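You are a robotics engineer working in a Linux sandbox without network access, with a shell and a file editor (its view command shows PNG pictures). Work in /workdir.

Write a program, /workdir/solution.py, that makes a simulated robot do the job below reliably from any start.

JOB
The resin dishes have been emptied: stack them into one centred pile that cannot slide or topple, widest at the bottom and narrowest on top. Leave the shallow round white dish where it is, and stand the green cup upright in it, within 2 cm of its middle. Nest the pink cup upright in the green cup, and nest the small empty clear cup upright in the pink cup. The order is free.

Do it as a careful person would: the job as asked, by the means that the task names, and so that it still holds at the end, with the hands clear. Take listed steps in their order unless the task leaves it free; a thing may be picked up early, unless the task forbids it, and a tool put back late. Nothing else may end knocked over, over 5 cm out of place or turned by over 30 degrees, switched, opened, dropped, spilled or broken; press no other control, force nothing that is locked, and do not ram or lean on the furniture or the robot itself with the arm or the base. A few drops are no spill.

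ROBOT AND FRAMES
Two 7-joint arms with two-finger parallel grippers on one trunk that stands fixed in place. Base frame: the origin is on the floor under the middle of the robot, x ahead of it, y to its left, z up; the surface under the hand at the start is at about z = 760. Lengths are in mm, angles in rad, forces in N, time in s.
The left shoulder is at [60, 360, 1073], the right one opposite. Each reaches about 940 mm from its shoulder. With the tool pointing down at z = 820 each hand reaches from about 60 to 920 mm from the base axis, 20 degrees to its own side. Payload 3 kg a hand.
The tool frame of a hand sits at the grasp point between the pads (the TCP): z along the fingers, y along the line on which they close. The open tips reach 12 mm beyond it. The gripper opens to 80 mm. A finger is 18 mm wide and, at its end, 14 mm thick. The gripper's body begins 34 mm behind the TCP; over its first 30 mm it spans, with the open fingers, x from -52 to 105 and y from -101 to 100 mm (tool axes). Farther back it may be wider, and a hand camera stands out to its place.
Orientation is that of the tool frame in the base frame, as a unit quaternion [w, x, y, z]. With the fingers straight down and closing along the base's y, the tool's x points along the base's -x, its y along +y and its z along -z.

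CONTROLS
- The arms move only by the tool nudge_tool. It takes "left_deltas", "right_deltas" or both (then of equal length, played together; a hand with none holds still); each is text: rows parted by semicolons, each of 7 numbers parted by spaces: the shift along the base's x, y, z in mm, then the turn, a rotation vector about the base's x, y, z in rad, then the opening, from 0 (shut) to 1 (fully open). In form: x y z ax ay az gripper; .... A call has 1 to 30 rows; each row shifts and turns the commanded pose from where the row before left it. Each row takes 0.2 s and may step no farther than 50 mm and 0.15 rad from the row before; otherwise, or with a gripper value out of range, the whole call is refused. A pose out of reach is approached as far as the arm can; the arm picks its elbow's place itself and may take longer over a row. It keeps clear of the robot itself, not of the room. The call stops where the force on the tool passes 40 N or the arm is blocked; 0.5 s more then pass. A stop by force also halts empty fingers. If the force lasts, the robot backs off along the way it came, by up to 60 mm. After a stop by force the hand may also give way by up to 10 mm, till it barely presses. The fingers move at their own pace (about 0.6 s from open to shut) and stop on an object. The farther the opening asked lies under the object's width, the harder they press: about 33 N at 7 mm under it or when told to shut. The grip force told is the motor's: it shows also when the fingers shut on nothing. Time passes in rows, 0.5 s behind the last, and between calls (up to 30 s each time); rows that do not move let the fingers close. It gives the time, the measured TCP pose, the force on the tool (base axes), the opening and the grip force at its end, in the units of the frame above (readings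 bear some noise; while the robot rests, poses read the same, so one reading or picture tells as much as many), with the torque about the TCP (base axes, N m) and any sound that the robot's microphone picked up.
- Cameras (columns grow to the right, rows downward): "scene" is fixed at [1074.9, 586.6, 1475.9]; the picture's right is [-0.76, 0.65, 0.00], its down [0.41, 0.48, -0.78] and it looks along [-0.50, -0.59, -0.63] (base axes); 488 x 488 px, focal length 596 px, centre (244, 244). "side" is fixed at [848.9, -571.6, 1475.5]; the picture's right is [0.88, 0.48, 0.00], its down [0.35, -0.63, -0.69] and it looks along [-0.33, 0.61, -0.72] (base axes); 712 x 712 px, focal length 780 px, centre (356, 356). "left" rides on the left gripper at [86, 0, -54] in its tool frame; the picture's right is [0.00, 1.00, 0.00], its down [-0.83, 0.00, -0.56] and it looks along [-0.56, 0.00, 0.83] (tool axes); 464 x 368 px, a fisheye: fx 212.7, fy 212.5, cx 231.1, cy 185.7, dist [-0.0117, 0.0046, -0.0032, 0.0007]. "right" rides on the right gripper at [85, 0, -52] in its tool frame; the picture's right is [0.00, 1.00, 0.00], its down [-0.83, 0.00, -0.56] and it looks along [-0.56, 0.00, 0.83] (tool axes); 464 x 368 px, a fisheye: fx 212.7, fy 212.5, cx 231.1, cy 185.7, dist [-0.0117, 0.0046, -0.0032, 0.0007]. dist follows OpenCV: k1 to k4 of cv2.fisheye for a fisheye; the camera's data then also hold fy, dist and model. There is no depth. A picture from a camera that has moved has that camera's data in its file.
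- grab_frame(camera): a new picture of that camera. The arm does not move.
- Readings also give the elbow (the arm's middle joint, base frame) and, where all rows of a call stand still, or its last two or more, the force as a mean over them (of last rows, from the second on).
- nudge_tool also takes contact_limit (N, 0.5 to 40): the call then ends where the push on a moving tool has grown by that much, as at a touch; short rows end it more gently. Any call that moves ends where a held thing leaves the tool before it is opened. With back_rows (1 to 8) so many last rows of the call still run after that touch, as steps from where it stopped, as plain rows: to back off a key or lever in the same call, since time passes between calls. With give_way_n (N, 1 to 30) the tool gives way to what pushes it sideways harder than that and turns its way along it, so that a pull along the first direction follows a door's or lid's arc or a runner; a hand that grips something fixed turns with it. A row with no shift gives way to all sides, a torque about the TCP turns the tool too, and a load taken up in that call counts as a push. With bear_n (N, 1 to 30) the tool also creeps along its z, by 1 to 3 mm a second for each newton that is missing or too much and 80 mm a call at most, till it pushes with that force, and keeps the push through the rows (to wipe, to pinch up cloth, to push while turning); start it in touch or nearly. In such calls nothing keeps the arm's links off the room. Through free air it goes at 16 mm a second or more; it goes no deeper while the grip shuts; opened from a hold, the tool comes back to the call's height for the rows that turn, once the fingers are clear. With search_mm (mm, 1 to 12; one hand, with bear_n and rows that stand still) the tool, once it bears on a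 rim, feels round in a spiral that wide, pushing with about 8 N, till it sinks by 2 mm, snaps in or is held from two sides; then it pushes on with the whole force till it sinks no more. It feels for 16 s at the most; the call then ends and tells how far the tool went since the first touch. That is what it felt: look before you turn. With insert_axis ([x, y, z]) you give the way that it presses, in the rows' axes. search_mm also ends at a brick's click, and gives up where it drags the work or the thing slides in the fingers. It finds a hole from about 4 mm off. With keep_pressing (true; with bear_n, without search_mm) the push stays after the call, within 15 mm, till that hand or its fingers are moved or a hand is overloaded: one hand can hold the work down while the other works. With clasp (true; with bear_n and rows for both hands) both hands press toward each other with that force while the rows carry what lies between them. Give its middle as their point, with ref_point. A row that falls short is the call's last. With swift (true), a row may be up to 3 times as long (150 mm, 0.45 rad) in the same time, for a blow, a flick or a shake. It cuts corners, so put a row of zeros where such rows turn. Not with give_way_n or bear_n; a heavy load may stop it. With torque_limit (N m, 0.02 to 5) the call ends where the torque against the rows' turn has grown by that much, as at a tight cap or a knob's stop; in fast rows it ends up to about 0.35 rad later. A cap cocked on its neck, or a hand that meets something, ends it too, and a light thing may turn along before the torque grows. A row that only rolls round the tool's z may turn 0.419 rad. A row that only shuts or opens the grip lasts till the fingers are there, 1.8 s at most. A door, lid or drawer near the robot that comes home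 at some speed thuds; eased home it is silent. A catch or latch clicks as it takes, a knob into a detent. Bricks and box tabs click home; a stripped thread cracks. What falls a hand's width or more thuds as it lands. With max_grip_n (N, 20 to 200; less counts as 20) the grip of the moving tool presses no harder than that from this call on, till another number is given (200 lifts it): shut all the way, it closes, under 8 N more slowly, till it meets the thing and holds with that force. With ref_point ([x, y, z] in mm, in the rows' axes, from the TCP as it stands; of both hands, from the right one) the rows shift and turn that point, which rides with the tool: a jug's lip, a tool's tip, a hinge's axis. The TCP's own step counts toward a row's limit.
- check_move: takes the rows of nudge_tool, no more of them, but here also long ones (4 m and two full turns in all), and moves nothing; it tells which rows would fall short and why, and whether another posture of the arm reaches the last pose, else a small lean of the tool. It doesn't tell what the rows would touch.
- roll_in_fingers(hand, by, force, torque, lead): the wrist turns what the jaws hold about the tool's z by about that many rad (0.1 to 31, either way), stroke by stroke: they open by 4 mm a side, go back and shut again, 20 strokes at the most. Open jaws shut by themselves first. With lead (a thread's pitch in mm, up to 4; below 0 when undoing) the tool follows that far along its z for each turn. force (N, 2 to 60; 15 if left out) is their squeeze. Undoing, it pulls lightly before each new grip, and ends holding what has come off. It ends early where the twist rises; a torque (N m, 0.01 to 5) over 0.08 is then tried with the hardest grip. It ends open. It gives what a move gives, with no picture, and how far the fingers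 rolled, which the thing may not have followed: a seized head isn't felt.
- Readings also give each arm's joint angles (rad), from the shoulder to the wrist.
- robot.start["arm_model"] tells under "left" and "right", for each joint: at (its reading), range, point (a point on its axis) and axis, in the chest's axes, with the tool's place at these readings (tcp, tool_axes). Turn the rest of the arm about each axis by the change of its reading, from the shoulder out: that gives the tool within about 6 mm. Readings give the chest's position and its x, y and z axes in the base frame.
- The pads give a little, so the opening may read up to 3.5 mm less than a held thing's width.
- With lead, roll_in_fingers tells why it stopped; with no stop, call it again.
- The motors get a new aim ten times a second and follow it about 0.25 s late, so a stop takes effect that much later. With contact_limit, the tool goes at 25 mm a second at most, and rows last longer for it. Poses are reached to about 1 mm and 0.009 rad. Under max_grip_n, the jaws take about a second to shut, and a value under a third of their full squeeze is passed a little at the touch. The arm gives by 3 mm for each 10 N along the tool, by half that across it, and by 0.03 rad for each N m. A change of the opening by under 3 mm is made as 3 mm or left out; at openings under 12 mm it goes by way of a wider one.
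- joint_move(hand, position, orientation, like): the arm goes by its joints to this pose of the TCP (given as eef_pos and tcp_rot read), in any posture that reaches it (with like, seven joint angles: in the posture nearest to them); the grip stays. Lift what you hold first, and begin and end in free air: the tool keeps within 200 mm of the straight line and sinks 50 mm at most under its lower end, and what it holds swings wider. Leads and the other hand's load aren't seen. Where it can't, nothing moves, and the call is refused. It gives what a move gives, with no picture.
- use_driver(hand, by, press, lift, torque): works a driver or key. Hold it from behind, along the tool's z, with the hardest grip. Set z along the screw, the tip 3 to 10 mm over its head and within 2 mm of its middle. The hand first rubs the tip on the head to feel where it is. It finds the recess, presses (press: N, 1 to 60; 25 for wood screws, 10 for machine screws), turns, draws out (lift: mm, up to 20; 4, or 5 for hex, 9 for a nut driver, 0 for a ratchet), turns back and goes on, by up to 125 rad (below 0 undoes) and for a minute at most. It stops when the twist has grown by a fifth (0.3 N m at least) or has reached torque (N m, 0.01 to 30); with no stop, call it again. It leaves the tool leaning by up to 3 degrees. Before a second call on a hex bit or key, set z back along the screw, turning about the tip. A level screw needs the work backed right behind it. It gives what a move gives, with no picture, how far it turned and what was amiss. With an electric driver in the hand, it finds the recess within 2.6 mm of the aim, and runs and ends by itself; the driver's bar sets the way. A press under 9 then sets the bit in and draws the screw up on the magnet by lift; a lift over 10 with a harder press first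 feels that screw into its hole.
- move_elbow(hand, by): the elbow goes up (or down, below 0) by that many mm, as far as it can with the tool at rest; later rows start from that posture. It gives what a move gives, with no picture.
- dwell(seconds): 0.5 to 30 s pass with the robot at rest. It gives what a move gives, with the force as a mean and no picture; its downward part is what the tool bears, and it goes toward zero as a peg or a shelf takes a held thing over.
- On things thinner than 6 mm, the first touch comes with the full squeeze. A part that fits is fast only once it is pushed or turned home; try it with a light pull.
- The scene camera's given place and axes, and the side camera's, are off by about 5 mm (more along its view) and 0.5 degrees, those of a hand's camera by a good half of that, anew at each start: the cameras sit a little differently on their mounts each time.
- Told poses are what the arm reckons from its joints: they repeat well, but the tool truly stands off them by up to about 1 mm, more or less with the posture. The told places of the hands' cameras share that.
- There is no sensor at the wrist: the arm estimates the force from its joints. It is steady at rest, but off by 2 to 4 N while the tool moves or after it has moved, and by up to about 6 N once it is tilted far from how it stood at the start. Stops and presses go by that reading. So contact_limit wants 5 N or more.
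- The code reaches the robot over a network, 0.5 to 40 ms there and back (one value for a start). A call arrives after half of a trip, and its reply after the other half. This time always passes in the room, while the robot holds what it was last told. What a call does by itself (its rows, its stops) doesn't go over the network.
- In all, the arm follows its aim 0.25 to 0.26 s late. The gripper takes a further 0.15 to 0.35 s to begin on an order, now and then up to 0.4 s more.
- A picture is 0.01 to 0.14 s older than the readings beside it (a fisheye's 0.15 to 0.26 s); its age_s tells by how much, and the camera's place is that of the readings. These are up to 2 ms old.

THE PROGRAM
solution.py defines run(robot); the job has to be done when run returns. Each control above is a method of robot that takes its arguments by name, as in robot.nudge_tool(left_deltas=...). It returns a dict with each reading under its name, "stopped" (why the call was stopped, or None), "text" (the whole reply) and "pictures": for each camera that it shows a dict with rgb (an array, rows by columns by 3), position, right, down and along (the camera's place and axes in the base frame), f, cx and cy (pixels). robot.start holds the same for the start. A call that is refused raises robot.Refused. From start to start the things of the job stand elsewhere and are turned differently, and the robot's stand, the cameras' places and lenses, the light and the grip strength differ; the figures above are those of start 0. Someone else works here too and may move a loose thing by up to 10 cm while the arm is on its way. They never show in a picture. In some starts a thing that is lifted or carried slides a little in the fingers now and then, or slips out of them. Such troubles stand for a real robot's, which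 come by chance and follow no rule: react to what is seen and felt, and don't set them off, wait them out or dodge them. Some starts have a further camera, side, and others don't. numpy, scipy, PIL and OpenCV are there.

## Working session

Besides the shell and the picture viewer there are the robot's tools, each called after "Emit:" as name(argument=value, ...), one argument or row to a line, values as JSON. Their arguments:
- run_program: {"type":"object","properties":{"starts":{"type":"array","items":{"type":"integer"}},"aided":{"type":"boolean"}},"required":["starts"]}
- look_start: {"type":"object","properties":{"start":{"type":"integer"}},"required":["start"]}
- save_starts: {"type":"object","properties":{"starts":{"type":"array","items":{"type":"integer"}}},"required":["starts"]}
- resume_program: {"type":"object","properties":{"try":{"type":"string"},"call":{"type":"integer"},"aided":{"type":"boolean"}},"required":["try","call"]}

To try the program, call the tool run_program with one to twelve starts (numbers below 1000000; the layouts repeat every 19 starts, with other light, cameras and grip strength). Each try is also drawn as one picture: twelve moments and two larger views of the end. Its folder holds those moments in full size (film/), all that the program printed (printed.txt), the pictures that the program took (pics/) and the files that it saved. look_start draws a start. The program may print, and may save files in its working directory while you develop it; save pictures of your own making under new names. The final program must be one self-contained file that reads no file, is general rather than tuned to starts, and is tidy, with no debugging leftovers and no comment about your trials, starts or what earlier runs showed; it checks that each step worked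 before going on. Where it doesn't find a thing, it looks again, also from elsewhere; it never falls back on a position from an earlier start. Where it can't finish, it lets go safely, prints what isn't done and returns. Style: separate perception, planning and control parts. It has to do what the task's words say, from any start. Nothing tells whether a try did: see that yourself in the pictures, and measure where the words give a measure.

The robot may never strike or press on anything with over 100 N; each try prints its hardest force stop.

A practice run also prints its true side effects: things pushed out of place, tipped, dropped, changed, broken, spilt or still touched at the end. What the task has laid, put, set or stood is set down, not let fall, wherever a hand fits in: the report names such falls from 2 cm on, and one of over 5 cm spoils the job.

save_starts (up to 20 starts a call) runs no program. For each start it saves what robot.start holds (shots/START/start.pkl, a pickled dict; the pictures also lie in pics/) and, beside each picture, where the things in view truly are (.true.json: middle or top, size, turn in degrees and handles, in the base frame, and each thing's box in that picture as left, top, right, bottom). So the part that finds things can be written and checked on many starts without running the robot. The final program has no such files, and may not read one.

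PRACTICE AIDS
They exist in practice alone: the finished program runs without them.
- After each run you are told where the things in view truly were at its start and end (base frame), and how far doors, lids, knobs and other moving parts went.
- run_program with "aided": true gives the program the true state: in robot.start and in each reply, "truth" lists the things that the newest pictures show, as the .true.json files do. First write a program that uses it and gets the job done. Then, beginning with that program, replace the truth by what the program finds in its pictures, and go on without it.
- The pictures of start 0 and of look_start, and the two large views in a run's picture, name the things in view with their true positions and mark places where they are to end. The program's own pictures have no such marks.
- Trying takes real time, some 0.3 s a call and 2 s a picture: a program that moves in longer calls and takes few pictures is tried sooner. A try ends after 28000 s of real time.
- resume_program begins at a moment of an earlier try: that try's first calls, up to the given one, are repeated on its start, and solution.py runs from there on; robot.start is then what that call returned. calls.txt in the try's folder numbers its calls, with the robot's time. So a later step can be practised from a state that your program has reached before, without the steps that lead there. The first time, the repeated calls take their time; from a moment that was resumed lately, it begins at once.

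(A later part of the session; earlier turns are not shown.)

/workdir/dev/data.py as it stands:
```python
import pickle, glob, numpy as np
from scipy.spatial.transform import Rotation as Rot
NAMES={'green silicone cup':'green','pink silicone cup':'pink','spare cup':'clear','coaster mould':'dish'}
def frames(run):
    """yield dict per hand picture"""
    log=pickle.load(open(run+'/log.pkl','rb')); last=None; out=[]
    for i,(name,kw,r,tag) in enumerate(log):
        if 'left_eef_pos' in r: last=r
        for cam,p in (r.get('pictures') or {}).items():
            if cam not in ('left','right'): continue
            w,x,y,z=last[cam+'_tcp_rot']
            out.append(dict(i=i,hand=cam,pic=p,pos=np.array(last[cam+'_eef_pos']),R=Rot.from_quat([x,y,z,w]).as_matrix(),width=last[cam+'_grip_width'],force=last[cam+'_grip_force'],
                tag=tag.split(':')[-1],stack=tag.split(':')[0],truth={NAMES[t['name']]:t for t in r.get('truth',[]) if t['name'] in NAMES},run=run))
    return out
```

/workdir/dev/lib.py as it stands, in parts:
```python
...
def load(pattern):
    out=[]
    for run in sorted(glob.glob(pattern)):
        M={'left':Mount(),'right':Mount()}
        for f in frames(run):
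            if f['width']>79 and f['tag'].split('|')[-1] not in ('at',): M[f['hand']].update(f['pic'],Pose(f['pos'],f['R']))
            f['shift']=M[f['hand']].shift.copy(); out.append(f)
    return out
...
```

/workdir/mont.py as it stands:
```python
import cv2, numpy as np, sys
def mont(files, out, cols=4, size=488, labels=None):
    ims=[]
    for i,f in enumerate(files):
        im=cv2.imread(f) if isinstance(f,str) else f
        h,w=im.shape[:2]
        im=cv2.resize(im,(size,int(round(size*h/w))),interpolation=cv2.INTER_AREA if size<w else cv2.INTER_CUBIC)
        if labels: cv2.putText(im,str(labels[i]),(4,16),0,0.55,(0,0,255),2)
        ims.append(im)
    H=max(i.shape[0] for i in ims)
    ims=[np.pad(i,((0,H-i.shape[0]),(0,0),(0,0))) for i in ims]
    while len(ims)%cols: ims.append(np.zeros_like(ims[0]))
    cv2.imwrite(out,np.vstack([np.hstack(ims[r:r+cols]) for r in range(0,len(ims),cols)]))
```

Emit:
run_program(
  starts=[0,1,2,3,4,5,6,8,10,11,13,14],
  aided=true,
)

```text
start 0: the program ran to its end; ended at 137 s after 90 calls; force stops 0; side effects: spare cup tipped; picture: runs/013_start0/film.png
truly, at the start (base frame, mm): green silicone cup middle [759.0, -212.0, 788.0], turned -10.0 degrees; coaster mould middle [588.0, -186.0, 768.0], turned 0.0 degrees; pink silicone cup middle [764.0, 95.0, 788.0], turned -70.0 degrees; spare cup middle [663.0, 376.0, 793.0], turned 154.0 degrees; charm mould right edge middle [895.0, -143.0, 762.0], turned to -0.0 degrees (shut 0.0, open 80.0); kitchen scale tare button middle [809.0, 365.0, 779.0], slid to -0.0 (shut 0.0, open 2.0); block mould middle [930.0, -235.0, 773.0], turned -86.0 degrees; resin l letter middle [869.0, 76.0, 766.0], turned -90.0 degrees; charm mould middle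 [895.0, -80.0, 764.0], turned -90.0 degrees; white resin blank middle [923.0, -118.0, 765.0], turned -90.0 degrees; art brush middle [795.0, -540.0, 765.0], turned -88.0 degrees
truly, at the end (base frame, mm): green silicone cup middle [590.0, -186.0, 792.0], turned -3.0 degrees; coaster mould middle [588.0, -186.0, 768.0], turned 0.0 degrees; pink silicone cup middle [590.0, -186.0, 816.0], turned -101.0 degrees; spare cup middle [590.0, -190.0, 859.0], turned 116.0 degrees; silver key clip middle [605.0, -661.0, 762.0], turned -90.0 degrees; brass key clip middle [595.0, -706.0, 762.0], turned -90.0 degrees; stir stick middle [634.0, 682.0, 761.0], turned -94.0 degrees; stir stick middle [666.0, 690.0, 761.0], turned -89.0 degrees; timer dial middle [565.0, 790.0, 808.0], turned to 0.0 degrees (shut 0.0, open 355.0); stir stick middle [698.0, 682.0, 761.0], turned -92.0 degrees; kitchen timer middle [565.0, 790.0, 777.0], turned -90.0 degrees; art brush middle [795.0, -540.0, 765.0], turned -88.0 degrees; oval flag charm middle [732.0, -791.0, 912.0], turned -90.0 degrees; stir stick middle [730.0, 690.0, 761.0], turned -87.0 degrees; sanding block middle [750.0, -685.0, 775.0], turned 0.0 degrees; kitchen scale tare button middle [809.0, 365.0, 779.0], slid to -0.0 (shut 0.0, open 2.0)
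truly, parts that move: charm mould right edge turns from 0 (shut) to 80 (open) degrees: -0 at the start, -0 to -0 on the way, -0 at the end; kitchen scale tare button slides from 0 (shut) to 2 (open) mm: -0 at the start, -0 to -0 on the way, -0 at the end; letter mould left edge turns from 0 (shut) to 80 (open) degrees: 0 at the start, 0 to 0 on the way, 0 at the end; letter mould right edge turns from 0 (shut) to 80 (open) degrees: 0 at the start, 0 to 0 on the way, 0 at the end; charm mould left edge turns from 0 (shut) to 80 (open) degrees: 0 at the start, 0 to 0 on the way, 0 at the end; timer dial turns from 0 (shut) to 355 (open) degrees: 0 at the start, 0 to 0 on the way, 0 at the end
Setback: the cup slipped out of the fingers.
Setback: neither arm can move the clear cup.
Setback: neither arm can move the clear cup.
Setback: neither arm can move the clear cup.
Setback: neither arm can move the clear cup.
Setback: neither arm can move the clear cup.
Setback: neither arm can move the clear cup.
Setback: neither arm can move the clear cup.
Setback: neither arm can move the clear cup.
Setback: neither arm can move the clear cup.
Setback: neither arm can move the clear cup.
Setback: neither arm can move the clear cup.
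Setback: neither arm can move the clear cup.
Setback: neither arm can move the clear cup.
Not done: the clear cup is not nested in the pink cup.

start 1: the program ran to its end; ended at 261 s after 146 calls; force stops 0; side effects: spare cup tipped; picture: runs/013_start1/film.png
truly, at the start (base frame, mm): green silicone cup middle [694.0, -395.0, 788.0], turned 63.0 degrees; coaster mould middle [560.0, -175.0, 768.0], turned 91.0 degrees; pink silicone cup middle [528.0, 31.0, 788.0], turned -144.0 degrees; spare cup middle [556.0, 335.0, 793.0], turned 135.0 degrees; resin l letter middle [819.0, 27.0, 766.0], turned -90.0 degrees; letter mould middle [845.0, 100.0, 765.0], turned -90.0 degrees; letter mould left edge middle [843.0, 166.0, 765.0], turned to 0.0 degrees (shut 0.0, open 80.0); kitchen scale tare button middle [759.0, 315.0, 779.0], slid to -0.0 (shut 0.0, open 2.0); letter mould right edge middle [844.0, 32.0, 765.0], turned to 0.0 degrees (shut 0.0, open 80.0); art brush middle [745.0, -590.0, 765.0], turned -88.0 degrees; charm mould left edge middle [845.0, -68.0, 762.0], turned to 0.0 degrees (shut 0.0, open 80.0)
truly, at the end (base frame, mm): green silicone cup middle [561.0, -174.0, 792.0], turned 83.0 degrees; coaster mould middle [560.0, -175.0, 768.0], turned 91.0 degrees; pink silicone cup middle [561.0, -174.0, 817.0], turned -164.0 degrees; spare cup middle [554.0, -80.0, 791.0], turned 18.0 degrees; stir stick middle [584.0, 632.0, 761.0], turned -94.0 degrees; stir stick middle [616.0, 640.0, 761.0], turned -89.0 degrees; timer dial middle [515.0, 740.0, 808.0], turned to 0.0 degrees (shut 0.0, open 355.0); stir stick middle [648.0, 632.0, 761.0], turned -92.0 degrees; silver key clip middle [555.0, -711.0,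 762.0], turned -90.0 degrees; kitchen timer middle [515.0, 740.0, 777.0], turned -90.0 degrees; stir stick middle [680.0, 640.0, 761.0], turned -87.0 degrees; brass key clip middle [545.0, -756.0, 762.0], turned -90.0 degrees; art brush middle [745.0, -590.0, 765.0], turned -88.0 degrees; kitchen scale tare button middle [759.0, 315.0, 779.0], slid to -0.0 (shut 0.0, open 2.0); sanding block middle [700.0, -735.0, 775.0], turned 0.0 degrees; oval flag charm middle [682.0, -841.0, 912.0], turned -90.0 degrees
truly, parts that move: letter mould left edge turns from 0 (shut) to 80 (open) degrees: 0 at the start, 0 to 0 on the way, 0 at the end; kitchen scale tare button slides from 0 (shut) to 2 (open) mm: -0 at the start, -0 to -0 on the way, -0 at the end; letter mould right edge turns from 0 (shut) to 80 (open) degrees: 0 at the start, 0 to 0 on the way, 0 at the end; charm mould left edge turns from 0 (shut) to 80 (open) degrees: 0 at the start, 0 to 0 on the way, 0 at the end; charm mould right edge turns from 0 (shut) to 80 (open) degrees: -0 at the start, -0 to -0 on the way, -0 at the end; timer dial turns from 0 (shut) to 355 (open) degrees: 0 at the start, 0 to 0 on the way, 0 at the end
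Setback: the cup slipped out of the fingers.
Setback: the clear cup has moved.
Setback: the clear cup is not between the fingers.
Setback: the clear cup has moved.
Setback: the clear cup is not between the fingers.
Setback: the clear cup has moved.
Setback: the clear cup is not between the fingers.
Setback: the clear cup has moved.
Done: the green, pink and clear cups are nested in the white dish.

start 2: the program ran to its end; ended at 112 s after 83 calls; force stops 0; side effects: none; picture: runs/013_start2/film.png
truly, at the start (base frame, mm): green silicone cup middle [566.0, -157.0, 788.0], turned -43.0 degrees; coaster mould middle [606.0, -322.0, 768.0], turned -146.0 degrees; pink silicone cup middle [692.0, -23.0, 788.0], turned -23.0 degrees; spare cup middle [685.0, 224.0, 793.0], turned -101.0 degrees
truly, at the end (base frame, mm): green silicone cup middle [606.0, -323.0, 792.0], turned -64.0 degrees; coaster mould middle [606.0, -322.0, 768.0], turned -146.0 degrees; pink silicone cup middle [606.0, -323.0, 816.0], turned -42.0 degrees; spare cup middle [605.0, -323.0, 829.0], turned -142.0 degrees; stir stick middle [634.0, 632.0, 761.0], turned -94.0 degrees; timer dial middle [565.0, 740.0, 808.0], turned to 0.0 degrees (shut 0.0, open 355.0); stir stick middle [666.0, 640.0, 761.0], turned -89.0 degrees; kitchen timer middle [565.0, 740.0, 777.0], turned -90.0 degrees; silver key clip middle [605.0, -711.0, 762.0], turned -90.0 degrees; stir stick middle [698.0, 632.0, 761.0], turned -92.0 degrees; brass key clip middle [595.0, -756.0, 762.0], turned -90.0 degrees; stir stick middle [730.0, 640.0, 761.0], turned -87.0 degrees; art brush middle [795.0, -590.0, 765.0], turned -88.0 degrees; kitchen scale tare button middle [809.0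, 315.0, 779.0], slid to -0.0 (shut 0.0, open 2.0); sanding block middle [750.0, -735.0, 775.0], turned 0.0 degrees
truly, parts that move: kitchen scale tare button slides from 0 (shut) to 2 (open) mm: -0 at the start, -0 to -0 on the way, -0 at the end; letter mould left edge turns from 0 (shut) to 80 (open) degrees: 0 at the start, 0 to 0 on the way, 0 at the end; letter mould right edge turns from 0 (shut) to 80 (open) degrees: 0 at the start, 0 to 0 on the way, 0 at the end; charm mould right edge turns from 0 (shut) to 80 (open) degrees: -0 at the start, -0 to -0 on the way, -0 at the end; charm mould left edge turns from 0 (shut) to 80 (open) degrees: 0 at the start, 0 to 0 on the way, 0 at the end; timer dial turns from 0 (shut) to 355 (open) degrees: 0 at the start, 0 to 0 on the way, 0 at the end; silver key clip gate turns from 0 (shut) to 30 (open) degrees: -0 at the start, -0 to -0 on the way, -0 at the end; brass key clip gate turns from 0 (shut) to 30 (open) degrees: -0 at the start, -0 to -0 on the way, -0 at the end
Setback: the cup slipped out of the fingers.
Done: the green, pink and clear cups are nested in the white dish.

start 3: the program ran to its end; ended at 195 s after 144 calls; force stops 0; side effects: none; picture: runs/013_start3/film.png
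truly, at the start (base frame, mm): green silicone cup middle [645.0, -314.0, 788.0], turned 178.0 degrees; coaster mould middle [679.0, -74.0, 768.0], turned 4.0 degrees; pink silicone cup middle [563.0, 20.0, 788.0], turned 179.0 degrees; spare cup middle [716.0, 244.0, 793.0], turned -146.0 degrees; resin l letter middle [869.0, 26.0, 766.0], turned -90.0 degrees; letter mould left edge middle [893.0, 166.0, 765.0], turned to 0.0 degrees (shut 0.0, open 80.0); letter mould middle [895.0, 100.0, 765.0], turned -90.0 degrees
truly, at the end (base frame, mm): green silicone cup middle [681.0, -74.0, 792.0], turned -161.0 degrees; coaster mould middle [679.0, -74.0, 768.0], turned 4.0 degrees; pink silicone cup middle [681.0, -74.0, 815.0], turned 67.0 degrees; spare cup middle [681.0, -74.0, 828.0], turned -166.0 degrees; stir stick middle [634.0, 632.0, 761.0], turned -94.0 degrees; timer dial middle [565.0, 740.0, 808.0], turned to 0.0 degrees (shut 0.0, open 355.0); stir stick middle [666.0, 640.0, 761.0], turned -89.0 degrees; kitchen timer middle [565.0, 740.0, 777.0], turned -90.0 degrees; silver key clip middle [605.0, -711.0, 762.0], turned -90.0 degrees; stir stick middle [698.0, 632.0, 761.0], turned -92.0 degrees; brass key clip middle [595.0, -756.0, 762.0], turned -90.0 degrees; stir stick middle [730.0, 640.0, 761.0], turned -87.0 degrees; art brush middle [795.0, -590.0, 765.0], turned -88.0 degrees; sanding block middle [750.0, -735.0, 775.0], turned 0.0 degrees
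truly, parts that move: letter mould left edge turns from 0 (shut) to 80 (open) degrees: 0 at the start, 0 to 0 on the way, 0 at the end; letter mould right edge turns from 0 (shut) to 80 (open) degrees: 0 at the start, 0 to 0 on the way, 0 at the end; kitchen scale tare button slides from 0 (shut) to 2 (open) mm: -0 at the start, -0 to -0 on the way, -0 at the end; charm mould right edge turns from 0 (shut) to 80 (open) degrees: -0 at the start, -0 to -0 on the way, -0 at the end; charm mould left edge turns from 0 (shut) to 80 (open) degrees: 0 at the start, 0 to 0 on the way, 0 at the end; timer dial turns from 0 (shut) to 355 (open) degrees: 0 at the start, 0 to 0 on the way, 0 at the end
Setback: the cup slipped out of the fingers.
Done: the green, pink and clear cups are nested in the white dish.

start 4: the program ran to its end; ended at 208 s after 123 calls; force stops 0; side effects: spare cup tipped; picture: runs/013_start4/film.png
truly, at the start (base frame, mm): green silicone cup middle [570.0, -95.0, 788.0], turned -86.0 degrees; coaster mould middle [631.0, -240.0, 768.0], turned 74.0 degrees; pink silicone cup middle [593.0, 281.0, 788.0], turned -174.0 degrees; spare cup middle [545.0, 111.0, 793.0], turned -115.0 degrees
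truly, at the end (base frame, mm): green silicone cup middle [631.0, -241.0, 792.0], turned -106.0 degrees; coaster mould middle [631.0, -240.0, 768.0], turned 74.0 degrees; pink silicone cup middle [631.0, -241.0, 816.0], turned 147.0 degrees; spare cup middle [598.0, -157.0, 791.0], turned -158.0 degrees; silver key clip middle [605.0, -661.0, 762.0], turned -90.0 degrees; brass key clip middle [595.0, -706.0, 762.0], turned -90.0 degrees; art brush middle [795.0, -540.0, 765.0], turned -88.0 degrees; oval flag charm middle [732.0, -791.0, 912.0], turned -90.0 degrees; sanding block middle [750.0, -685.0, 775.0], turned 0.0 degrees; key ring middle [619.0, -801.0, 766.0], turned -90.0 degrees; key ring middle [564.0, -824.0, 766.0], turned 35.0 degrees; key ring middle [592.0, -824.0, 766.0], turned -65.0 degrees
truly, parts that move: letter mould left edge turns from 0 (shut) to 80 (open) degrees: 0 at the start, 0 to 0 on the way, 0 at the end; letter mould right edge turns from 0 (shut) to 80 (open) degrees: 0 at the start, 0 to 0 on the way, 0 at the end; charm mould left edge turns from 0 (shut) to 80 (open) degrees: 0 at the start, 0 to 0 on the way, 0 at the end; kitchen scale tare button slides from 0 (shut) to 2 (open) mm: -0 at the start, -0 to -0 on the way, -0 at the end; charm mould right edge turns from 0 (shut) to 80 (open) degrees: -0 at the start, -0 to -0 on the way, -0 at the end; timer dial turns from 0 (shut) to 355 (open) degrees: 0 at the start, 0 to 0 on the way, 0 at the end
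Setback: the cup slipped out of the fingers.
Setback: the clear cup has moved.
Setback: the clear cup has moved.
Setback: the clear cup has moved.
Setback: the clear cup has moved.
Setback: the clear cup has moved.
Setback: the clear cup has moved.
Setback: the clear cup has moved.
Setback: the clear cup has moved.
Done: the green, pink and clear cups are nested in the white dish.

start 5: the program ran to its end; ended at 136 s after 90 calls; force stops 0; side effects: spare cup tipped; picture: runs/013_start5/film.png
truly, at the start (base frame, mm): green silicone cup middle [695.0, -316.0, 788.0], turned -112.0 degrees; coaster mould middle [541.0, 5.0, 768.0], turned 26.0 degrees; pink silicone cup middle [505.0, 160.0, 788.0], turned 4.0 degrees; spare cup middle [646.0, 235.0, 793.0], turned -124.0 degrees; silver key clip middle [555.0, -711.0, 762.0], turned -90.0 degrees; brass key clip middle [545.0, -756.0, 762.0], turned -90.0 degrees; key ring middle [514.0, -874.0, 766.0], turned 35.0 degrees; oval flag charm middle [682.0, -841.0, 912.0], turned -90.0 degrees; key ring middle [542.0, -874.0, 766.0], turned -65.0 degrees; fittings tray middle [545.0, -890.0, 768.0], turned -90.0 degrees; key ring middle [541.0, -903.0, 766.0], turned -40.0 degrees; key ring middle [571.0, -885.0, 766.0], turned -50.0 degrees; key ring middle [541.0, -933.0, 766.0], turned -15.0 degrees; key ring middle [568.0, -924.0, 766.0], turned -10.0 degrees; sanding block middle [700.0, -735.0, 775.0], turned 0.0 degrees
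truly, at the end (base frame, mm): green silicone cup middle [542.0, 4.0, 792.0], turned -73.0 degrees; coaster mould middle [541.0, 5.0, 768.0], turned 26.0 degrees; pink silicone cup middle [542.0, 4.0, 816.0], turned 25.0 degrees; spare cup middle [581.0, 80.0, 791.0], turned 164.0 degrees; stir stick middle [584.0, 632.0, 761.0], turned -94.0 degrees; stir stick middle [616.0, 640.0, 761.0], turned -89.0 degrees; timer dial middle [515.0, 740.0, 808.0], turned to 0.0 degrees (shut 0.0, open 355.0); stir stick middle [648.0, 632.0, 761.0], turned -92.0 degrees; silver key clip middle [555.0, -711.0, 762.0], turned -90.0 degrees; kitchen timer middle [515.0, 740.0, 777.0], turned -90.0 degrees; stir stick middle [680.0, 640.0, 761.0], turned -87.0 degrees; brass key clip middle [545.0, -756.0, 762.0], turned -90.0 degrees; art brush middle [745.0, -590.0, 765.0], turned -88.0 degrees; kitchen scale tare button middle [759.0, 315.0, 779.0], slid to -0.0 (shut 0.0, open 2.0); sanding block middle [700.0, -735.0, 775.0], turned 0.0 degrees; oval flag charm middle [682.0, -841.0, 912.0], turned -90.0 degrees
truly, parts that move: letter mould left edge turns from 0 (shut) to 80 (open) degrees: 0 at the start, 0 to 0 on the way, 0 at the end; letter mould right edge turns from 0 (shut) to 80 (open) degrees: 0 at the start, 0 to 0 on the way, 0 at the end; kitchen scale tare button slides from 0 (shut) to 2 (open) mm: -0 at the start, -0 to -0 on the way, -0 at the end; charm mould right edge turns from 0 (shut) to 80 (open) degrees: -0 at the start, -0 to -0 on the way, -0 at the end; charm mould left edge turns from 0 (shut) to 80 (open) degrees: 0 at the start, 0 to 0 on the way, 0 at the end; timer dial turns from 0 (shut) to 355 (open) degrees: 0 at the start, 0 to 0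 on the way, 0 at the end
Setback: the cup slipped out of the fingers.
Setback: the clear cup has moved.
Done: the green, pink and clear cups are nested in the white dish.

start 6: the program ran to its end; ended at 68 s after 36 calls; force stops 0; side effects: none; picture: runs/013_start6/film.png
truly, at the start (base frame, mm): green silicone cup middle [593.0, -255.0, 788.0], turned -105.0 degrees; coaster mould middle [615.0, -101.0, 768.0], turned -76.0 degrees; pink silicone cup middle [803.0, -15.0, 788.0], turned 17.0 degrees; spare cup middle [601.0, 262.0, 793.0], turned 73.0 degrees
truly, at the end (base frame, mm): green silicone cup middle [612.0, -117.0, 798.0], turned -98.0 degrees; coaster mould middle [615.0, -101.0, 768.0], turned -76.0 degrees; pink silicone cup middle [803.0, -15.0, 788.0], turned 17.0 degrees; spare cup middle [601.0, 262.0, 793.0], turned 73.0 degrees; silver key clip middle [655.0, -611.0, 762.0], turned -90.0 degrees; brass key clip middle [645.0, -656.0, 762.0], turned -90.0 degrees; oval flag charm middle [782.0, -741.0, 912.0], turned -90.0 degrees; key ring middle [669.0, -751.0, 766.0], turned -90.0 degrees; key ring middle [642.0, -774.0, 766.0], turned -65.0 degrees; sanding block middle [800.0, -635.0, 775.0], turned 0.0 degrees; fittings tray middle [645.0, -790.0, 768.0], turned -90.0 degrees; key ring middle [641.0, -803.0, 766.0], turned -40.0 degrees; art brush middle [845.0, -490.0, 765.0], turned -88.0 degrees
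truly, parts that move: letter mould left edge turns from 0 (shut) to 80 (open) degrees: 0 at the start, 0 to 0 on the way, 0 at the end; letter mould right edge turns from 0 (shut) to 80 (open) degrees: 0 at the start, 0 to 0 on the way, 0 at the end; charm mould left edge turns from 0 (shut) to 80 (open) degrees: 0 at the start, 0 to 0 on the way, 0 at the end; kitchen scale tare button slides from 0 (shut) to 2 (open) mm: -0 at the start, -0 to -0 on the way, -0 at the end; charm mould right edge turns from 0 (shut) to 80 (open) degrees: -0 at the start, -0 to -0 on the way, -0 at the end; timer dial turns from 0 (shut) to 355 (open) degrees: 0 at the start, 0 to 0 on the way, 0 at the end
Setback: the cup slipped out of the fingers.
Setback: the green cup has moved.
Setback: neither arm can move the green cup.
Setback: neither arm can move the green cup.
Setback: neither arm can move the green cup.
Setback: neither arm can move the green cup.
Setback: neither arm can move the green cup.
Setback: neither arm can move the green cup.
Setback: neither arm can move the green cup.
Setback: neither arm can move the green cup.
Setback: neither arm can move the green cup.
Setback: neither arm can move the green cup.
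Setback: neither arm can move the green cup.
Setback: neither arm can move the green cup.
Setback: neither arm can move the green cup.
Setback: neither arm can move the green cup.
Setback: neither arm can move the green cup.
Setback: neither arm can move the green cup.
Not done: the green cup is not nested in the white dish.
Not done: the pink cup is not nested in the green cup.
Not done: the clear cup is not nested in the pink cup.

start 8: the program ran to its end; ended at 264 s after 138 calls; force stops 0; side effects: spare cup tipped; picture: runs/013_start8/film.png
truly, at the start (base frame, mm): green silicone cup middle [594.0, -442.0, 788.0], turned 53.0 degrees; coaster mould middle [717.0, -66.0, 768.0], turned 174.0 degrees; pink silicone cup middle [591.0, 56.0, 788.0], turned 137.0 degrees; spare cup middle [653.0, 185.0, 793.0], turned -29.0 degrees; resin l letter middle [819.0, 77.0, 766.0], turned -90.0 degrees; letter mould middle [845.0, 150.0, 765.0], turned -90.0 degrees; letter mould right edge middle [844.0, 82.0, 765.0], turned to 0.0 degrees (shut 0.0, open 80.0); letter mould left edge middle [843.0, 216.0, 765.0], turned to 0.0 degrees (shut 0.0, open 80.0); kitchen scale tare button middle [759.0, 365.0, 779.0], slid to -0.0 (shut 0.0, open 2.0); charm mould left edge middle [845.0, -18.0, 762.0], turned to 0.0 degrees (shut 0.0, open 80.0); round flag charm middle [872.0, -38.0, 765.0], turned -90.0 degrees; charm mould middle [845.0, -80.0, 764.0], turned -90.0 degrees; white resin blank middle [873.0, -118.0, 765.0], turned -90.0 degrees; charm mould right edge middle [845.0, -143.0, 762.0], turned to -0.0 degrees (shut 0.0, open 80.0)
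truly, at the end (base frame, mm): green silicone cup middle [717.0, -66.0, 792.0], turned 83.0 degrees; coaster mould middle [717.0, -66.0, 768.0], turned 174.0 degrees; pink silicone cup middle [717.0, -66.0, 816.0], turned 116.0 degrees; spare cup middle [698.0, 27.0, 791.0], turned 4.0 degrees; silver key clip middle [555.0, -661.0, 762.0], turned -90.0 degrees; brass key clip middle [545.0, -706.0, 762.0], turned -90.0 degrees; art brush middle [745.0, -540.0, 765.0], turned -88.0 degrees; oval flag charm middle [682.0, -791.0, 912.0], turned -90.0 degrees; kitchen scale tare button middle [759.0, 365.0, 779.0], slid to -0.0 (shut 0.0, open 2.0); sanding block middle [700.0, -685.0, 775.0], turned 0.0 degrees; key ring middle [514.0, -795.0, 766.0], turned 10.0 degrees; key ring middle [542.0, -795.0, 766.0], turned -91.0 degrees; key ring middle [569.0, -801.0, 766.0], turned -90.0 degrees; rough glitter coaster middle [818.0, -505.0, 764.0], turned -90.0 degrees; key ring middle [514.0, -824.0, 766.0], turned 35.0 degrees; key ring middle [542.0, -824.0, 766.0], turned -65.0 degrees
truly, parts that move: letter mould right edge turns from 0 (shut) to 80 (open) degrees: 0 at the start, 0 to 0 on the way, 0 at the end; letter mould left edge turns from 0 (shut) to 80 (open) degrees: 0 at the start, 0 to 0 on the way, 0 at the end; kitchen scale tare button slides from 0 (shut) to 2 (open) mm: -0 at the start, -0 to -0 on the way, -0 at the end; charm mould left edge turns from 0 (shut) to 80 (open) degrees: 0 at the start, 0 to 0 on the way, 0 at the end; charm mould right edge turns from 0 (shut) to 80 (open) degrees: -0 at the start, -0 to -0 on the way, -0 at the end; silver key clip gate turns from 0 (shut) to 30 (open) degrees: -0 at the start, -0 to -0 on the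 way, -0 at the end; brass key clip gate turns from 0 (shut) to 30 (open) degrees: -0 at the start, -0 to -0 on the way, -0 at the end
Setback: the cup slipped out of the fingers.
Setback: the clear cup is not where it was.
Setback: the clear cup has moved.
Setback: the clear cup has moved.
Setback: the clear cup has moved.
Setback: the clear cup is not where it was.
Setback: the clear cup is not where it was.
Setback: the clear cup has moved.
Setback: the clear cup has moved.
Setback: the clear cup has moved.
Setback: the clear cup is not where it was.
Not done: the clear cup is not nested in the pink cup.

start 10: the program ran to its end; ended at 113 s after 87 calls; force stops 0; side effects: none; picture: runs/013_start10/film.png
truly, at the start (base frame, mm): green silicone cup middle [566.0, -311.0, 788.0], turned 26.0 degrees; coaster mould middle [590.0, -56.0, 768.0], turned 51.0 degrees; pink silicone cup middle [576.0, 85.0, 788.0], turned 152.0 degrees; spare cup middle [633.0, 291.0, 793.0], turned 178.0 degrees; kitchen scale tare button middle [759.0, 365.0, 779.0], slid to -0.0 (shut 0.0, open 2.0); charm mould right edge middle [845.0, -143.0, 762.0], turned to -0.0 degrees (shut 0.0, open 80.0); resin l letter middle [819.0, 76.0, 766.0], turned -90.0 degrees; block mould middle [880.0, -235.0, 773.0], turned -86.0 degrees; letter mould left edge middle [843.0, 216.0, 765.0], turned to 0.0 degrees (shut 0.0, open 80.0); letter mould middle [845.0, 150.0, 765.0], turned -90.0 degrees; charm mould middle [845.0, -80.0, 764.0], turned -90.0 degrees; white resin blank middle [873.0, -118.0, 765.0], turned -90.0 degrees
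truly, at the end (base frame, mm): green silicone cup middle [591.0, -56.0, 792.0], turned 45.0 degrees; coaster mould middle [590.0, -56.0, 768.0], turned 51.0 degrees; pink silicone cup middle [591.0, -56.0, 816.0], turned 167.0 degrees; spare cup middle [591.0, -56.0, 829.0], turned 147.0 degrees; silver key clip middle [555.0, -661.0, 762.0], turned -90.0 degrees; brass key clip middle [545.0, -706.0, 762.0], turned -90.0 degrees; art brush middle [745.0, -540.0, 765.0], turned -88.0 degrees; kitchen scale tare button middle [759.0, 365.0, 779.0], slid to -0.0 (shut 0.0, open 2.0); oval flag charm middle [682.0, -791.0, 912.0], turned -90.0 degrees; sanding block middle [700.0, -685.0, 775.0], turned 0.0 degrees; key ring middle [514.0, -795.0, 766.0], turned 10.0 degrees; key ring middle [541.0, -795.0, 766.0], turned -91.0 degrees; key ring middle [569.0, -801.0, 766.0], turned -90.0 degrees; rough glitter coaster middle [818.0, -505.0, 764.0], turned -90.0 degrees; key ring middle [514.0, -824.0, 766.0], turned 35.0 degrees; key ring middle [542.0, -824.0, 766.0], turned -65.0 degrees
truly, parts that move: kitchen scale tare button slides from 0 (shut) to 2 (open) mm: -0 at the start, -0 to -0 on the way, -0 at the end; charm mould right edge turns from 0 (shut) to 80 (open) degrees: -0 at the start, -0 to -0 on the way, -0 at the end; letter mould left edge turns from 0 (shut) to 80 (open) degrees: 0 at the start, 0 to 0 on the way, 0 at the end; letter mould right edge turns from 0 (shut) to 80 (open) degrees: 0 at the start, 0 to 0 on the way, 0 at the end; charm mould left edge turns from 0 (shut) to 80 (open) degrees: 0 at the start, 0 to 0 on the way, 0 at the end; timer dial turns from 0 (shut) to 355 (open) degrees: 0 at the start, 0 to 0 on the way, 0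 at the end; silver key clip gate turns from 0 (shut) to 30 (open) degrees: -0 at the start, -0 to -0 on the way, -0 at the end
Setback: the cup slipped out of the fingers.
Done: the green, pink and clear cups are nested in the white dish.

start 11: the program ran to its end; ended at 84 s after 60 calls; force stops 0; side effects: pink cup tipped; picture: runs/013_start11/film.png
truly, at the start (base frame, mm): green silicone cup middle [615.0, -226.0, 788.0], turned -107.0 degrees; coaster mould middle [611.0, -74.0, 768.0], turned -65.0 degrees; pink silicone cup middle [822.0, -29.0, 788.0], turned 109.0 degrees; spare cup middle [748.0, 312.0, 793.0], turned 135.0 degrees; charm mould right edge middle [945.0, -143.0, 762.0], turned to -0.0 degrees (shut 0.0, open 80.0); block mould middle [980.0, -235.0, 773.0], turned -86.0 degrees; art brush middle [845.0, -540.0, 765.0], turned -88.0 degrees
truly, at the end (base frame, mm): green silicone cup middle [612.0, -73.0, 792.0], turned -86.0 degrees; coaster mould middle [611.0, -74.0, 768.0], turned -65.0 degrees; pink silicone cup middle [693.0, -49.0, 793.0], turned 99.0 degrees; spare cup middle [748.0, 312.0, 793.0], turned 135.0 degrees; silver key clip middle [655.0, -661.0, 762.0], turned -90.0 degrees; brass key clip middle [645.0, -706.0, 762.0], turned -90.0 degrees; stir stick middle [684.0, 682.0, 761.0], turned -94.0 degrees; timer dial middle [615.0, 790.0, 808.0], turned to 0.0 degrees (shut 0.0, open 355.0); stir stick middle [716.0, 690.0, 761.0], turned -89.0 degrees; kitchen timer middle [615.0, 790.0, 777.0], turned -90.0 degrees; stir stick middle [748.0, 682.0, 761.0], turned -92.0 degrees; key ring middle [614.0, -824.0, 766.0], turned 35.0 degrees; stir stick middle [780.0, 690.0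, 761.0], turned -87.0 degrees
truly, parts that move: charm mould right edge turns from 0 (shut) to 80 (open) degrees: -0 at the start, -0 to -0 on the way, -0 at the end; kitchen scale tare button slides from 0 (shut) to 2 (open) mm: -0 at the start, -0 to -0 on the way, -0 at the end; letter mould left edge turns from 0 (shut) to 80 (open) degrees: 0 at the start, 0 to 0 on the way, 0 at the end; letter mould right edge turns from 0 (shut) to 80 (open) degrees: 0 at the start, 0 to 0 on the way, 0 at the end; charm mould left edge turns from 0 (shut) to 80 (open) degrees: 0 at the start, 0 to 0 on the way, 0 at the end; timer dial turns from 0 (shut) to 355 (open) degrees: 0 at the start, 0 to 0 on the way, 0 at the end
Setback: the cup slipped out of the fingers.
Setback: neither arm can move the pink cup.
Setback: neither arm can move the pink cup.
Setback: neither arm can move the pink cup.
Setback: neither arm can move the pink cup.
Setback: neither arm can move the pink cup.
Setback: neither arm can move the pink cup.
Setback: neither arm can move the pink cup.
Setback: neither arm can move the pink cup.
Setback: neither arm can move the pink cup.
Setback: neither arm can move the pink cup.
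Setback: neither arm can move the pink cup.
Setback: neither arm can move the pink cup.
Setback: neither arm can move the pink cup.
Setback: neither arm can move the pink cup.
Setback: neither arm can move the pink cup.
Not done: the pink cup is not nested in the green cup.
Not done: the clear cup is not nested in the pink cup.

start 13: the program ran to its end; ended at 191 s after 113 calls; force stops 0; side effects: none; picture: runs/013_start13/film.png
truly, at the start (base frame, mm): green silicone cup middle [660.0, -288.0, 788.0], turned 58.0 degrees; coaster mould middle [766.0, -75.0, 768.0], turned 6.0 degrees; pink silicone cup middle [760.0, 158.0, 788.0], turned -83.0 degrees; spare cup middle [704.0, 314.0, 793.0], turned -58.0 degrees; kitchen scale tare button middle [809.0, 365.0, 779.0], slid to -0.0 (shut 0.0, open 2.0); charm mould right edge middle [895.0, -143.0, 762.0], turned to -0.0 degrees (shut 0.0, open 80.0)
truly, at the end (base frame, mm): green silicone cup middle [767.0, -76.0, 792.0], turned 69.0 degrees; coaster mould middle [766.0, -76.0, 768.0], turned 6.0 degrees; pink silicone cup middle [767.0, -76.0, 816.0], turned -155.0 degrees; spare cup middle [767.0, -76.0, 828.0], turned -87.0 degrees; silver key clip middle [605.0, -661.0, 762.0], turned -90.0 degrees; brass key clip middle [595.0, -706.0, 762.0], turned -90.0 degrees; stir stick middle [634.0, 682.0, 761.0], turned -94.0 degrees; stir stick middle [666.0, 690.0, 761.0], turned -89.0 degrees; timer dial middle [565.0, 790.0, 808.0], turned to 0.0 degrees (shut 0.0, open 355.0); stir stick middle [698.0, 682.0, 761.0], turned -92.0 degrees; kitchen timer middle [565.0, 790.0, 777.0], turned -90.0 degrees; art brush middle [795.0, -540.0, 765.0], turned -88.0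 degrees; oval flag charm middle [732.0, -791.0, 912.0], turned -90.0 degrees; stir stick middle [730.0, 690.0, 761.0], turned -87.0 degrees; sanding block middle [750.0, -685.0, 775.0], turned 0.0 degrees; key ring middle [591.0, -795.0, 766.0], turned -91.0 degrees
truly, parts that move: kitchen scale tare button slides from 0 (shut) to 2 (open) mm: -0 at the start, -0 to -0 on the way, -0 at the end; charm mould right edge turns from 0 (shut) to 80 (open) degrees: -0 at the start, -0 to -0 on the way, -0 at the end; letter mould left edge turns from 0 (shut) to 80 (open) degrees: 0 at the start, 0 to 0 on the way, 0 at the end; letter mould right edge turns from 0 (shut) to 80 (open) degrees: 0 at the start, 0 to 0 on the way, 0 at the end; charm mould left edge turns from 0 (shut) to 80 (open) degrees: 0 at the start, 0 to 0 on the way, 0 at the end; timer dial turns from 0 (shut) to 355 (open) degrees: 0 at the start, 0 to 0 on the way, 0 at the end
Setback: the cup slipped out of the fingers.
Done: the green, pink and clear cups are nested in the white dish.

start 14: the program ran to its end; ended at 102 s after 59 calls; force stops 0; side effects: pink cup tipped; picture: runs/013_start14/film.png
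truly, at the start (base frame, mm): green silicone cup middle [726.0, -310.0, 788.0], turned -65.0 degrees; coaster mould middle [577.0, -79.0, 768.0], turned -173.0 degrees; pink silicone cup middle [758.0, 28.0, 788.0], turned -35.0 degrees; spare cup middle [582.0, 240.0, 793.0], turned -35.0 degrees; kitchen scale tare button middle [809.0, 315.0, 779.0], slid to -0.0 (shut 0.0, open 2.0); resin l letter middle [869.0, 26.0, 766.0], turned -90.0 degrees
truly, at the end (base frame, mm): green silicone cup middle [577.0, -80.0, 792.0], turned -36.0 degrees; coaster mould middle [577.0, -79.0, 768.0], turned -173.0 degrees; pink silicone cup middle [665.0, -31.0, 807.0], turned -75.0 degrees; spare cup middle [582.0, 240.0, 793.0], turned -35.0 degrees; stir stick middle [634.0, 632.0, 761.0], turned -94.0 degrees; timer dial middle [565.0, 740.0, 808.0], turned to 0.0 degrees (shut 0.0, open 355.0); stir stick middle [666.0, 640.0, 761.0], turned -89.0 degrees; kitchen timer middle [565.0, 740.0, 777.0], turned -90.0 degrees; silver key clip middle [605.0, -711.0, 762.0], turned -90.0 degrees; stir stick middle [698.0, 632.0, 761.0], turned -92.0 degrees; brass key clip middle [595.0, -756.0, 762.0], turned -90.0 degrees; art brush middle [795.0, -590.0, 765.0], turned -88.0 degrees; kitchen scale tare button middle [809.0, 315.0, 779.0], slid to -0.0 (shut 0.0, open 2.0); sanding block middle [750.0, -735.0, 775.0], turned 0.0 degrees
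truly, parts that move: kitchen scale tare button slides from 0 (shut) to 2 (open) mm: -0 at the start, -0 to -0 on the way, -0 at the end; letter mould left edge turns from 0 (shut) to 80 (open) degrees: 0 at the start, 0 to 0 on the way, 0 at the end; letter mould right edge turns from 0 (shut) to 80 (open) degrees: 0 at the start, 0 to 0 on the way, 0 at the end; charm mould right edge turns from 0 (shut) to 80 (open) degrees: -0 at the start, -0 to -0 on the way, -0 at the end; charm mould left edge turns from 0 (shut) to 80 (open) degrees: 0 at the start, 0 to 0 on the way, 0 at the end; timer dial turns from 0 (shut) to 355 (open) degrees: 0 at the start, 0 to 0 on the way, 0 at the end
Setback: the cup slipped out of the fingers.
Setback: neither arm can move the pink cup.
Setback: neither arm can move the pink cup.
Setback: neither arm can move the pink cup.
Setback: neither arm can move the pink cup.
Setback: neither arm can move the pink cup.
Setback: neither arm can move the pink cup.
Setback: neither arm can move the pink cup.
Setback: neither arm can move the pink cup.
Setback: neither arm can move the pink cup.
Setback: neither arm can move the pink cup.
Setback: neither arm can move the pink cup.
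Setback: neither arm can move the pink cup.
Setback: neither arm can move the pink cup.
Setback: neither arm can move the pink cup.
Setback: neither arm can move the pink cup.
Not done: the pink cup is not nested in the green cup.
Not done: the clear cup is not nested in the pink cup.
```

```bash
cd /workdir && for s in 0 1 4 5 6 8 11 14 3 13; do echo == $s; grep INJECT runs/013_start$s/out.txt; sed -n '/slipped/,$p' runs/013_start$s/out.txt | grep -v "^Setback: neither" | uniq | head -12 | cut -c1-190; done
```

```text
== 0
INJECT drop clear cup 32 mm before the goal
Setback: the cup slipped out of the fingers.
  #89 t121.7 locate inspect clear cup [ 590.1 -189.9  859.1] tilt 47 score 0.42 | err [0.1 0.1 0.1] true tilt 46 (11.3s)
Not done: the clear cup is not nested in the pink cup.
END [([588.0, -186.0, 768.0], 0), ([590.0, -186.0, 792.0], 0), ([590.0, -186.0, 816.0], 0), ([590.0, -190.0, 859.0], 46)]
== 1
INJECT drop clear cup 49 mm before the goal
Setback: the cup slipped out of the fingers.
  #85 t109.6 locate inspect clear cup [554.7 -80.4 789.3] tilt 83 score 0.49 | err [ 0.7 -0.4 -1.7] true tilt 83 (11.7s)
PLAN clear cup right pitch 0.55 yaws 1.57 0.00 [640.   0.] effort 22.3 (0.5s)
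  #89 t130.9 locate confirm clear cup [ 560.7 -166.   826.5] tilt 0 score 0.60 | err [  6.7 -86.   35.5] true tilt 83 (0.2s)
Setback: the clear cup has moved.
PLAN clear cup left pitch 0.0 yaws -1.40 -0.87 seat effort 11.3 (0.2s)
  #93 t140.3 locate confirm clear cup [ 559.  -165.7  826.5] tilt 0 score 0.65 | err [  5.  -85.7  35.5] true tilt 83 (0.2s)
  #95 t141.9 locate confirm clear cup [ 558.7 -163.2  826.5] tilt 0 score 0.45 | err [  4.7 -83.2  35.5] true tilt 83 (10.5s)
  #98 t155.4 fit_held pick clear cup [ 559.2 -164.2  830.6] tilt 9 score 0.15 | err [  5.2 -84.2  39.6] true tilt 83 (0.2s)
Setback: the clear cup is not between the fingers.
  #103 t160.4 locate inspect clear cup [554.9 -80.9 789.3] tilt 83 score 0.51 | err [ 0.9 -0.9 -1.7] true tilt 83 (1.4s)
PLAN clear cup right pitch 0.55 yaws 1.57 0.00 [640.   0.] effort 22.3 (0.6s)
== 4
INJECT drop clear cup 44 mm before the goal
Setback: the cup slipped out of the fingers.
  #88 t118.2 locate inspect clear cup [ 597.4 -155.6  789.3] tilt 83 score 0.49 | err [-0.6  1.4 -1.7] true tilt 83 (11.7s)
PLAN clear cup right pitch 0.55 yaws 1.92 0.35 [640. -40.] effort 22.4 (0.6s)
  #91 t135.7 locate confirm clear cup [ 629.7 -232.   826.5] tilt 0 score 0.59 | err [ 31.7 -75.   35.5] true tilt 83 (0.2s)
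Setback: the clear cup has moved.
PLAN clear cup right pitch 0.0 yaws 1.75 0.17 seat effort 12.1 (0.1s)
  #94 t138.8 locate confirm clear cup [ 633.5 -250.   826.5] tilt 0 score 0.60 | err [ 35.5 -93.   35.5] true tilt 83 (0.2s)
Setback: the clear cup has moved.
PLAN clear cup right pitch 0.0 yaws -1.22 0.17 seat effort 12.2 (0.1s)
  #98 t145.6 locate confirm clear cup [ 628.3 -232.9  826.5] tilt 0 score 0.64 | err [ 30.3 -75.9  35.5] true tilt 83 (0.1s)
Setback: the clear cup has moved.
PLAN clear cup right pitch 0.0 yaws -1.22 0.17 seat effort 12.1 (0.1s)
== 5
INJECT drop clear cup 44 mm before the goal
Setback: the cup slipped out of the fingers.
  #86 t114.6 locate inspect clear cup [579.9  79.5 789.1] tilt 82 score 0.53 | err [-1.1 -0.5 -1.9] true tilt 83 (11.6s)
PLAN clear cup left pitch 0.55 yaws 1.05 -0.35 [600. 160.] effort 22.0 (0.6s)
  #89 t132.0 locate confirm clear cup [545.    9.5 826.5] tilt 0 score 0.55 | err [-36.  -70.5  35.5] true tilt 83 (0.2s)
Setback: the clear cup has moved.
Done: the green, pink and clear cups are nested in the white dish.
END [([541.0, 5.0, 768.0], 0), ([542.0, 4.0, 792.0], 0), ([542.0, 4.0, 816.0], 0), ([581.0, 80.0, 791.0], 83)]
== 6
INJECT drop green cup 26 mm before the goal
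Setback: the cup slipped out of the fingers.
  #31 t39.5 locate inspect green cup [ 611.9 -116.5  799.1] tilt 17 score 0.60 | err [-0.1  0.5  1.1] true tilt 17 (11.1s)
PLAN green cup left pitch 0.0 yaws -1.75 -0.70 seat effort 3.3 (0.0s)
  #35 t58.1 locate confirm green cup [ 609.6 -123.9  806.3] tilt 52 score 0.65 | err [-2.4 -6.9  8.3] true tilt 17 (5.9s)
Setback: the green cup has moved.
Not done: the green cup is not nested in the white dish.
Not done: the pink cup is not nested in the green cup.
Not done: the clear cup is not nested in the pink cup.
END [([615.0, -101.0, 768.0], 0), ([612.0, -117.0, 798.0], 17), ([803.0, -15.0, 788.0], 0), ([601.0, 262.0, 793.0], 0)]
== 8
INJECT drop clear cup 51 mm before the goal
Setback: the cup slipped out of the fingers.
  #85 t109.2 locate inspect clear cup [697.   26.4 789.3] tilt 83 score 0.45 | err [-1.  -0.6 -1.7] true tilt 83 (11.7s)
PLAN clear cup left pitch -1.0 yaws -1.40 -1.92 [560. -40.] effort 24.8 (0.3s)
  #88 t124.2 locate confirm clear cup NONE | err [698.0, 27.0, 791.0] true tilt 83 (5.8s)
Setback: the clear cup is not where it was.
  #92 t134.8 locate inspect clear cup [697.2  26.6 789.3] tilt 83 score 0.40 | err [-0.8 -0.4 -1.7] true tilt 83 (11.6s)
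PLAN clear cup left pitch -1.0 yaws -1.40 -1.92 [560. -40.] effort 24.8 (0.2s)
  #95 t149.8 locate confirm clear cup [709.5 -35.6 826.5] tilt 0 score 0.43 | err [ 11.5 -62.6  35.5] true tilt 83 (6.1s)
Setback: the clear cup has moved.
PLAN clear cup right pitch 0.0 yaws 0.35 0.52 seat effort 10.9 (0.2s)
  #99 t163.5 locate confirm clear cup [709.1 -66.9 826.5] tilt 0 score 0.60 | err [ 11.1 -93.9  35.5] true tilt 83 (0.2s)
Setback: the clear cup has moved.
== 11
INJECT drop pink cup 67 mm before the goal
Setback: the cup slipped out of the fingers.
  #59 t72.1 locate inspect pink cup [694.6 -49.5 792.7] tilt 82 score 0.62 | err [ 1.6 -0.5 -0.3] true tilt 81 (1.4s)
Not done: the pink cup is not nested in the green cup.
Not done: the clear cup is not nested in the pink cup.
END [([611.0, -74.0, 768.0], 0), ([612.0, -73.0, 792.0], 0), ([693.0, -49.0, 793.0], 81), ([748.0, 312.0, 793.0], 0)]
== 14
INJECT drop pink cup 36 mm before the goal
Setback: the cup slipped out of the fingers.
  #58 t77.7 locate inspect pink cup [665.6 -30.9 806.1] tilt 127 score 0.59 | err [ 0.6  0.1 -0.9] true tilt 129 (11.1s)
Not done: the pink cup is not nested in the green cup.
Not done: the clear cup is not nested in the pink cup.
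END [([577.0, -79.0, 768.0], 0), ([577.0, -80.0, 792.0], 0), ([665.0, -31.0, 807.0], 129), ([582.0, 240.0, 793.0], 0)]
== 3
INJECT drop pink cup 56 mm before the goal
Setback: the cup slipped out of the fingers.
  #59 t78.5 locate inspect pink cup [612.2 -21.6 792.7] tilt 82 score 0.55 | err [ 0.2 -0.6 -0.3] true tilt 81 (1.4s)
PLAN pink cup right pitch 0.4 yaws 2.44 0.35 [ 600. -200.] effort 22.7 (0.4s)
  #64 t91.8 locate confirm pink cup [612.3 -21.  792.7] tilt 82 score 0.60 | err [ 0.3  0.  -0.3] true tilt 81 (0.8s)
  #66 t94.2 locate confirm pink cup [612.  -21.  792.7] tilt 82 score 0.61 | err [ 0.  -0.  -0.3] true tilt 81 (1.6s)
  #70 t101.1 fit_held pick pink cup [611.8 -20.7 793.8] tilt 82 score 0.57 | err [-0.2  0.3  0.8] true tilt 81 (0.2s)
  #76 t107.4 fit_held check_grip pink cup [611.7 -23.2 860.4] tilt 82 score 0.54 | err [-0.3 -0.2  0.4] true tilt 81 (0.1s)
  #79 t115.4 fit_held check_grip pink cup [ 601.4 -200.3  816.1] tilt 0 score 0.52 | err [0.4 0.7 0.1] true tilt 1 (0.1s)
  #89 t126.4 locate inspect pink cup [ 599.1 -199.   787.5] tilt 0 score 0.61 | err [ 0.1 -0.  -0.5] true tilt 0 (0.2s)
PLAN pink cup right pitch 0.0 yaws 0.35 0.52 seat effort 5.0 (0.5s)
  #92 t128.3 locate confirm pink cup [ 599.1 -198.9  787.5] tilt 0 score 0.59 | err [ 0.1  0.1 -0.5] true tilt 0 (0.1s)
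  #94 t130.3 locate confirm pink cup [ 598.5 -199.2  787.5] tilt 0 score 0.60 | err [-0.5 -0.2 -0.5] true tilt 0 (0.2s)
== 13
INJECT drop pink cup 80 mm before the goal
Setback: the cup slipped out of the fingers.
  #58 t76.3 locate inspect pink cup [764.    7.3 794.1] tilt 14 score 0.58 | err [ 0.  -0.7  1.1] true tilt 14 (11.0s)
PLAN pink cup right pitch 0.3 yaws 1.05 0.35 seat effort 10.5 (0.5s)
  #62 t95.3 locate confirm pink cup [764.8   7.4 794.2] tilt 14 score 0.61 | err [ 0.8 -0.6  1.2] true tilt 14 (5.8s)
  #64 t102.7 locate confirm pink cup [764.4   7.8 793. ] tilt 13 score 0.60 | err [ 0.4 -0.2  0. ] true tilt 14 (11.4s)
  #68 t118.6 fit_held pick pink cup [764.2   8.4 792. ] tilt 14 score 0.54 | err [ 0.2  0.4 -1. ] true tilt 14 (0.1s)
  #74 t124.7 fit_held check_grip pink cup [763.2   7.5 859.4] tilt 13 score 0.47 | err [ 0.2 -0.5 -0.6] true tilt 13 (0.1s)
  #76 t127.5 fit_held check_grip pink cup [768.9 -76.1 856. ] tilt 0 score 0.44 | err [-0.1  0.9  0. ] true tilt 3 (0.1s)
  #76 t127.5 fit_standing sight_support green cup [767.8 -75.5 791.5] tilt 0 score 0.49 | err [-0.2  0.5 -0.5] true tilt 0 (0.1s)
  #85 t138.0 locate inspect pink cup [768.2 -76.3 815.5] tilt 0 score 0.59 | err [ 0.2 -0.3 -0.5] true tilt 0 (0.3s)
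PLAN clear cup left pitch 0.42 yaws 0.00 -0.52 seat effort 8.0 (1.4s)
  #89 t145.6 locate confirm clear cup [704.4 313.3 792.5] tilt 0 score 0.54 | err [ 0.4 -0.7 -0.5] true tilt 0 (0.1s)
```

```bash
cd /workdir && cat dev/lib.py; python3 - <<'E'
import pickle
log=pickle.load(open('runs/013_start0/log.pkl','rb'))
for name,kw,r,tag in log[::-1]:
    if name=='grab_frame':
        print([t for t in r['truth'] if t['name']=='spare cup']); break
E
```

```text
import sys, glob, types, pickle, time
sys.path.insert(0,'/workdir/dev'); sys.path.insert(0,'/workdir')
src=''.join(open(f).read() for f in sorted(glob.glob('/workdir/src/*.py')))
open('/workdir/dev/_all.py','w').write(src)
import _all as S
from _all import *
from data import frames, NAMES
from mont import mont
SH=dict(dish=DISH,green=GREEN,pink=PINK,clear=CLEAR)
def load(pattern):
    out=[]
    for run in sorted(glob.glob(pattern)):
        M={'left':Mount(),'right':Mount()}
        for f in frames(run):
            if f['width']>79 and f['tag'].split('|')[-1] not in ('at',): M[f['hand']].update(f['pic'],Pose(f['pos'],f['R']))
            f['shift']=M[f['hand']].shift.copy(); out.append(f)
    return out
def view(f): return View(f['pic'],f['shift'],Pose(f['pos'],f['R']),f['width'])
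def canvas(f,v=None,k=2):
    im=f['pic']['rgb'][...,::-1].copy()
    if v is not None: im[v.free==0]=im[v.free==0]*0.6+np.array([0,0,70])
    return cv2.resize(im,None,fx=k,fy=k,interpolation=cv2.INTER_CUBIC)
def draw(im,v,t,sunk=0,squash=np.eye(3),k=2,col=(255,0,0)):
    F=squash@frames_along(t.axis[None])[0]
    eye=(np.linalg.inv(F)@(v.lens.eye-t.foot))[None]
    for pts,seen in outline(t.shape,eye,sunk):
        uv=v.lens.project(t.foot+pts[0]@F.T); mid=(uv[1:]+uv[:-1])/2
        for q in mid[np.broadcast_to(seen,(1,len(mid)))[0]]: cv2.circle(im,tuple(((q+0.5)*k-0.5).round().astype(int).tolist()),2,col,-1)
    return im
def summarize(rows,nk):
    for key in sorted({r[:nk] for r in rows}):
        a=np.array([r[nk:] for r in rows if r[:nk]==key],float); print(key,len(a),'mean',a.mean(0).round(2),'sd',a.std(0).round(2),'min',a.min(0).round(2),'max',a.max(0).round(2))
np.set_printoptions(suppress=True,linewidth=200)
[{'name': 'spare cup', 'centre': [590.0, -190.0, 859.0], 'size': [70.0, 68.0, 65.0], 'yaw': 116.0, 'tilt': 46, 'foot_top_z': [803.0, 916.0]}]
```

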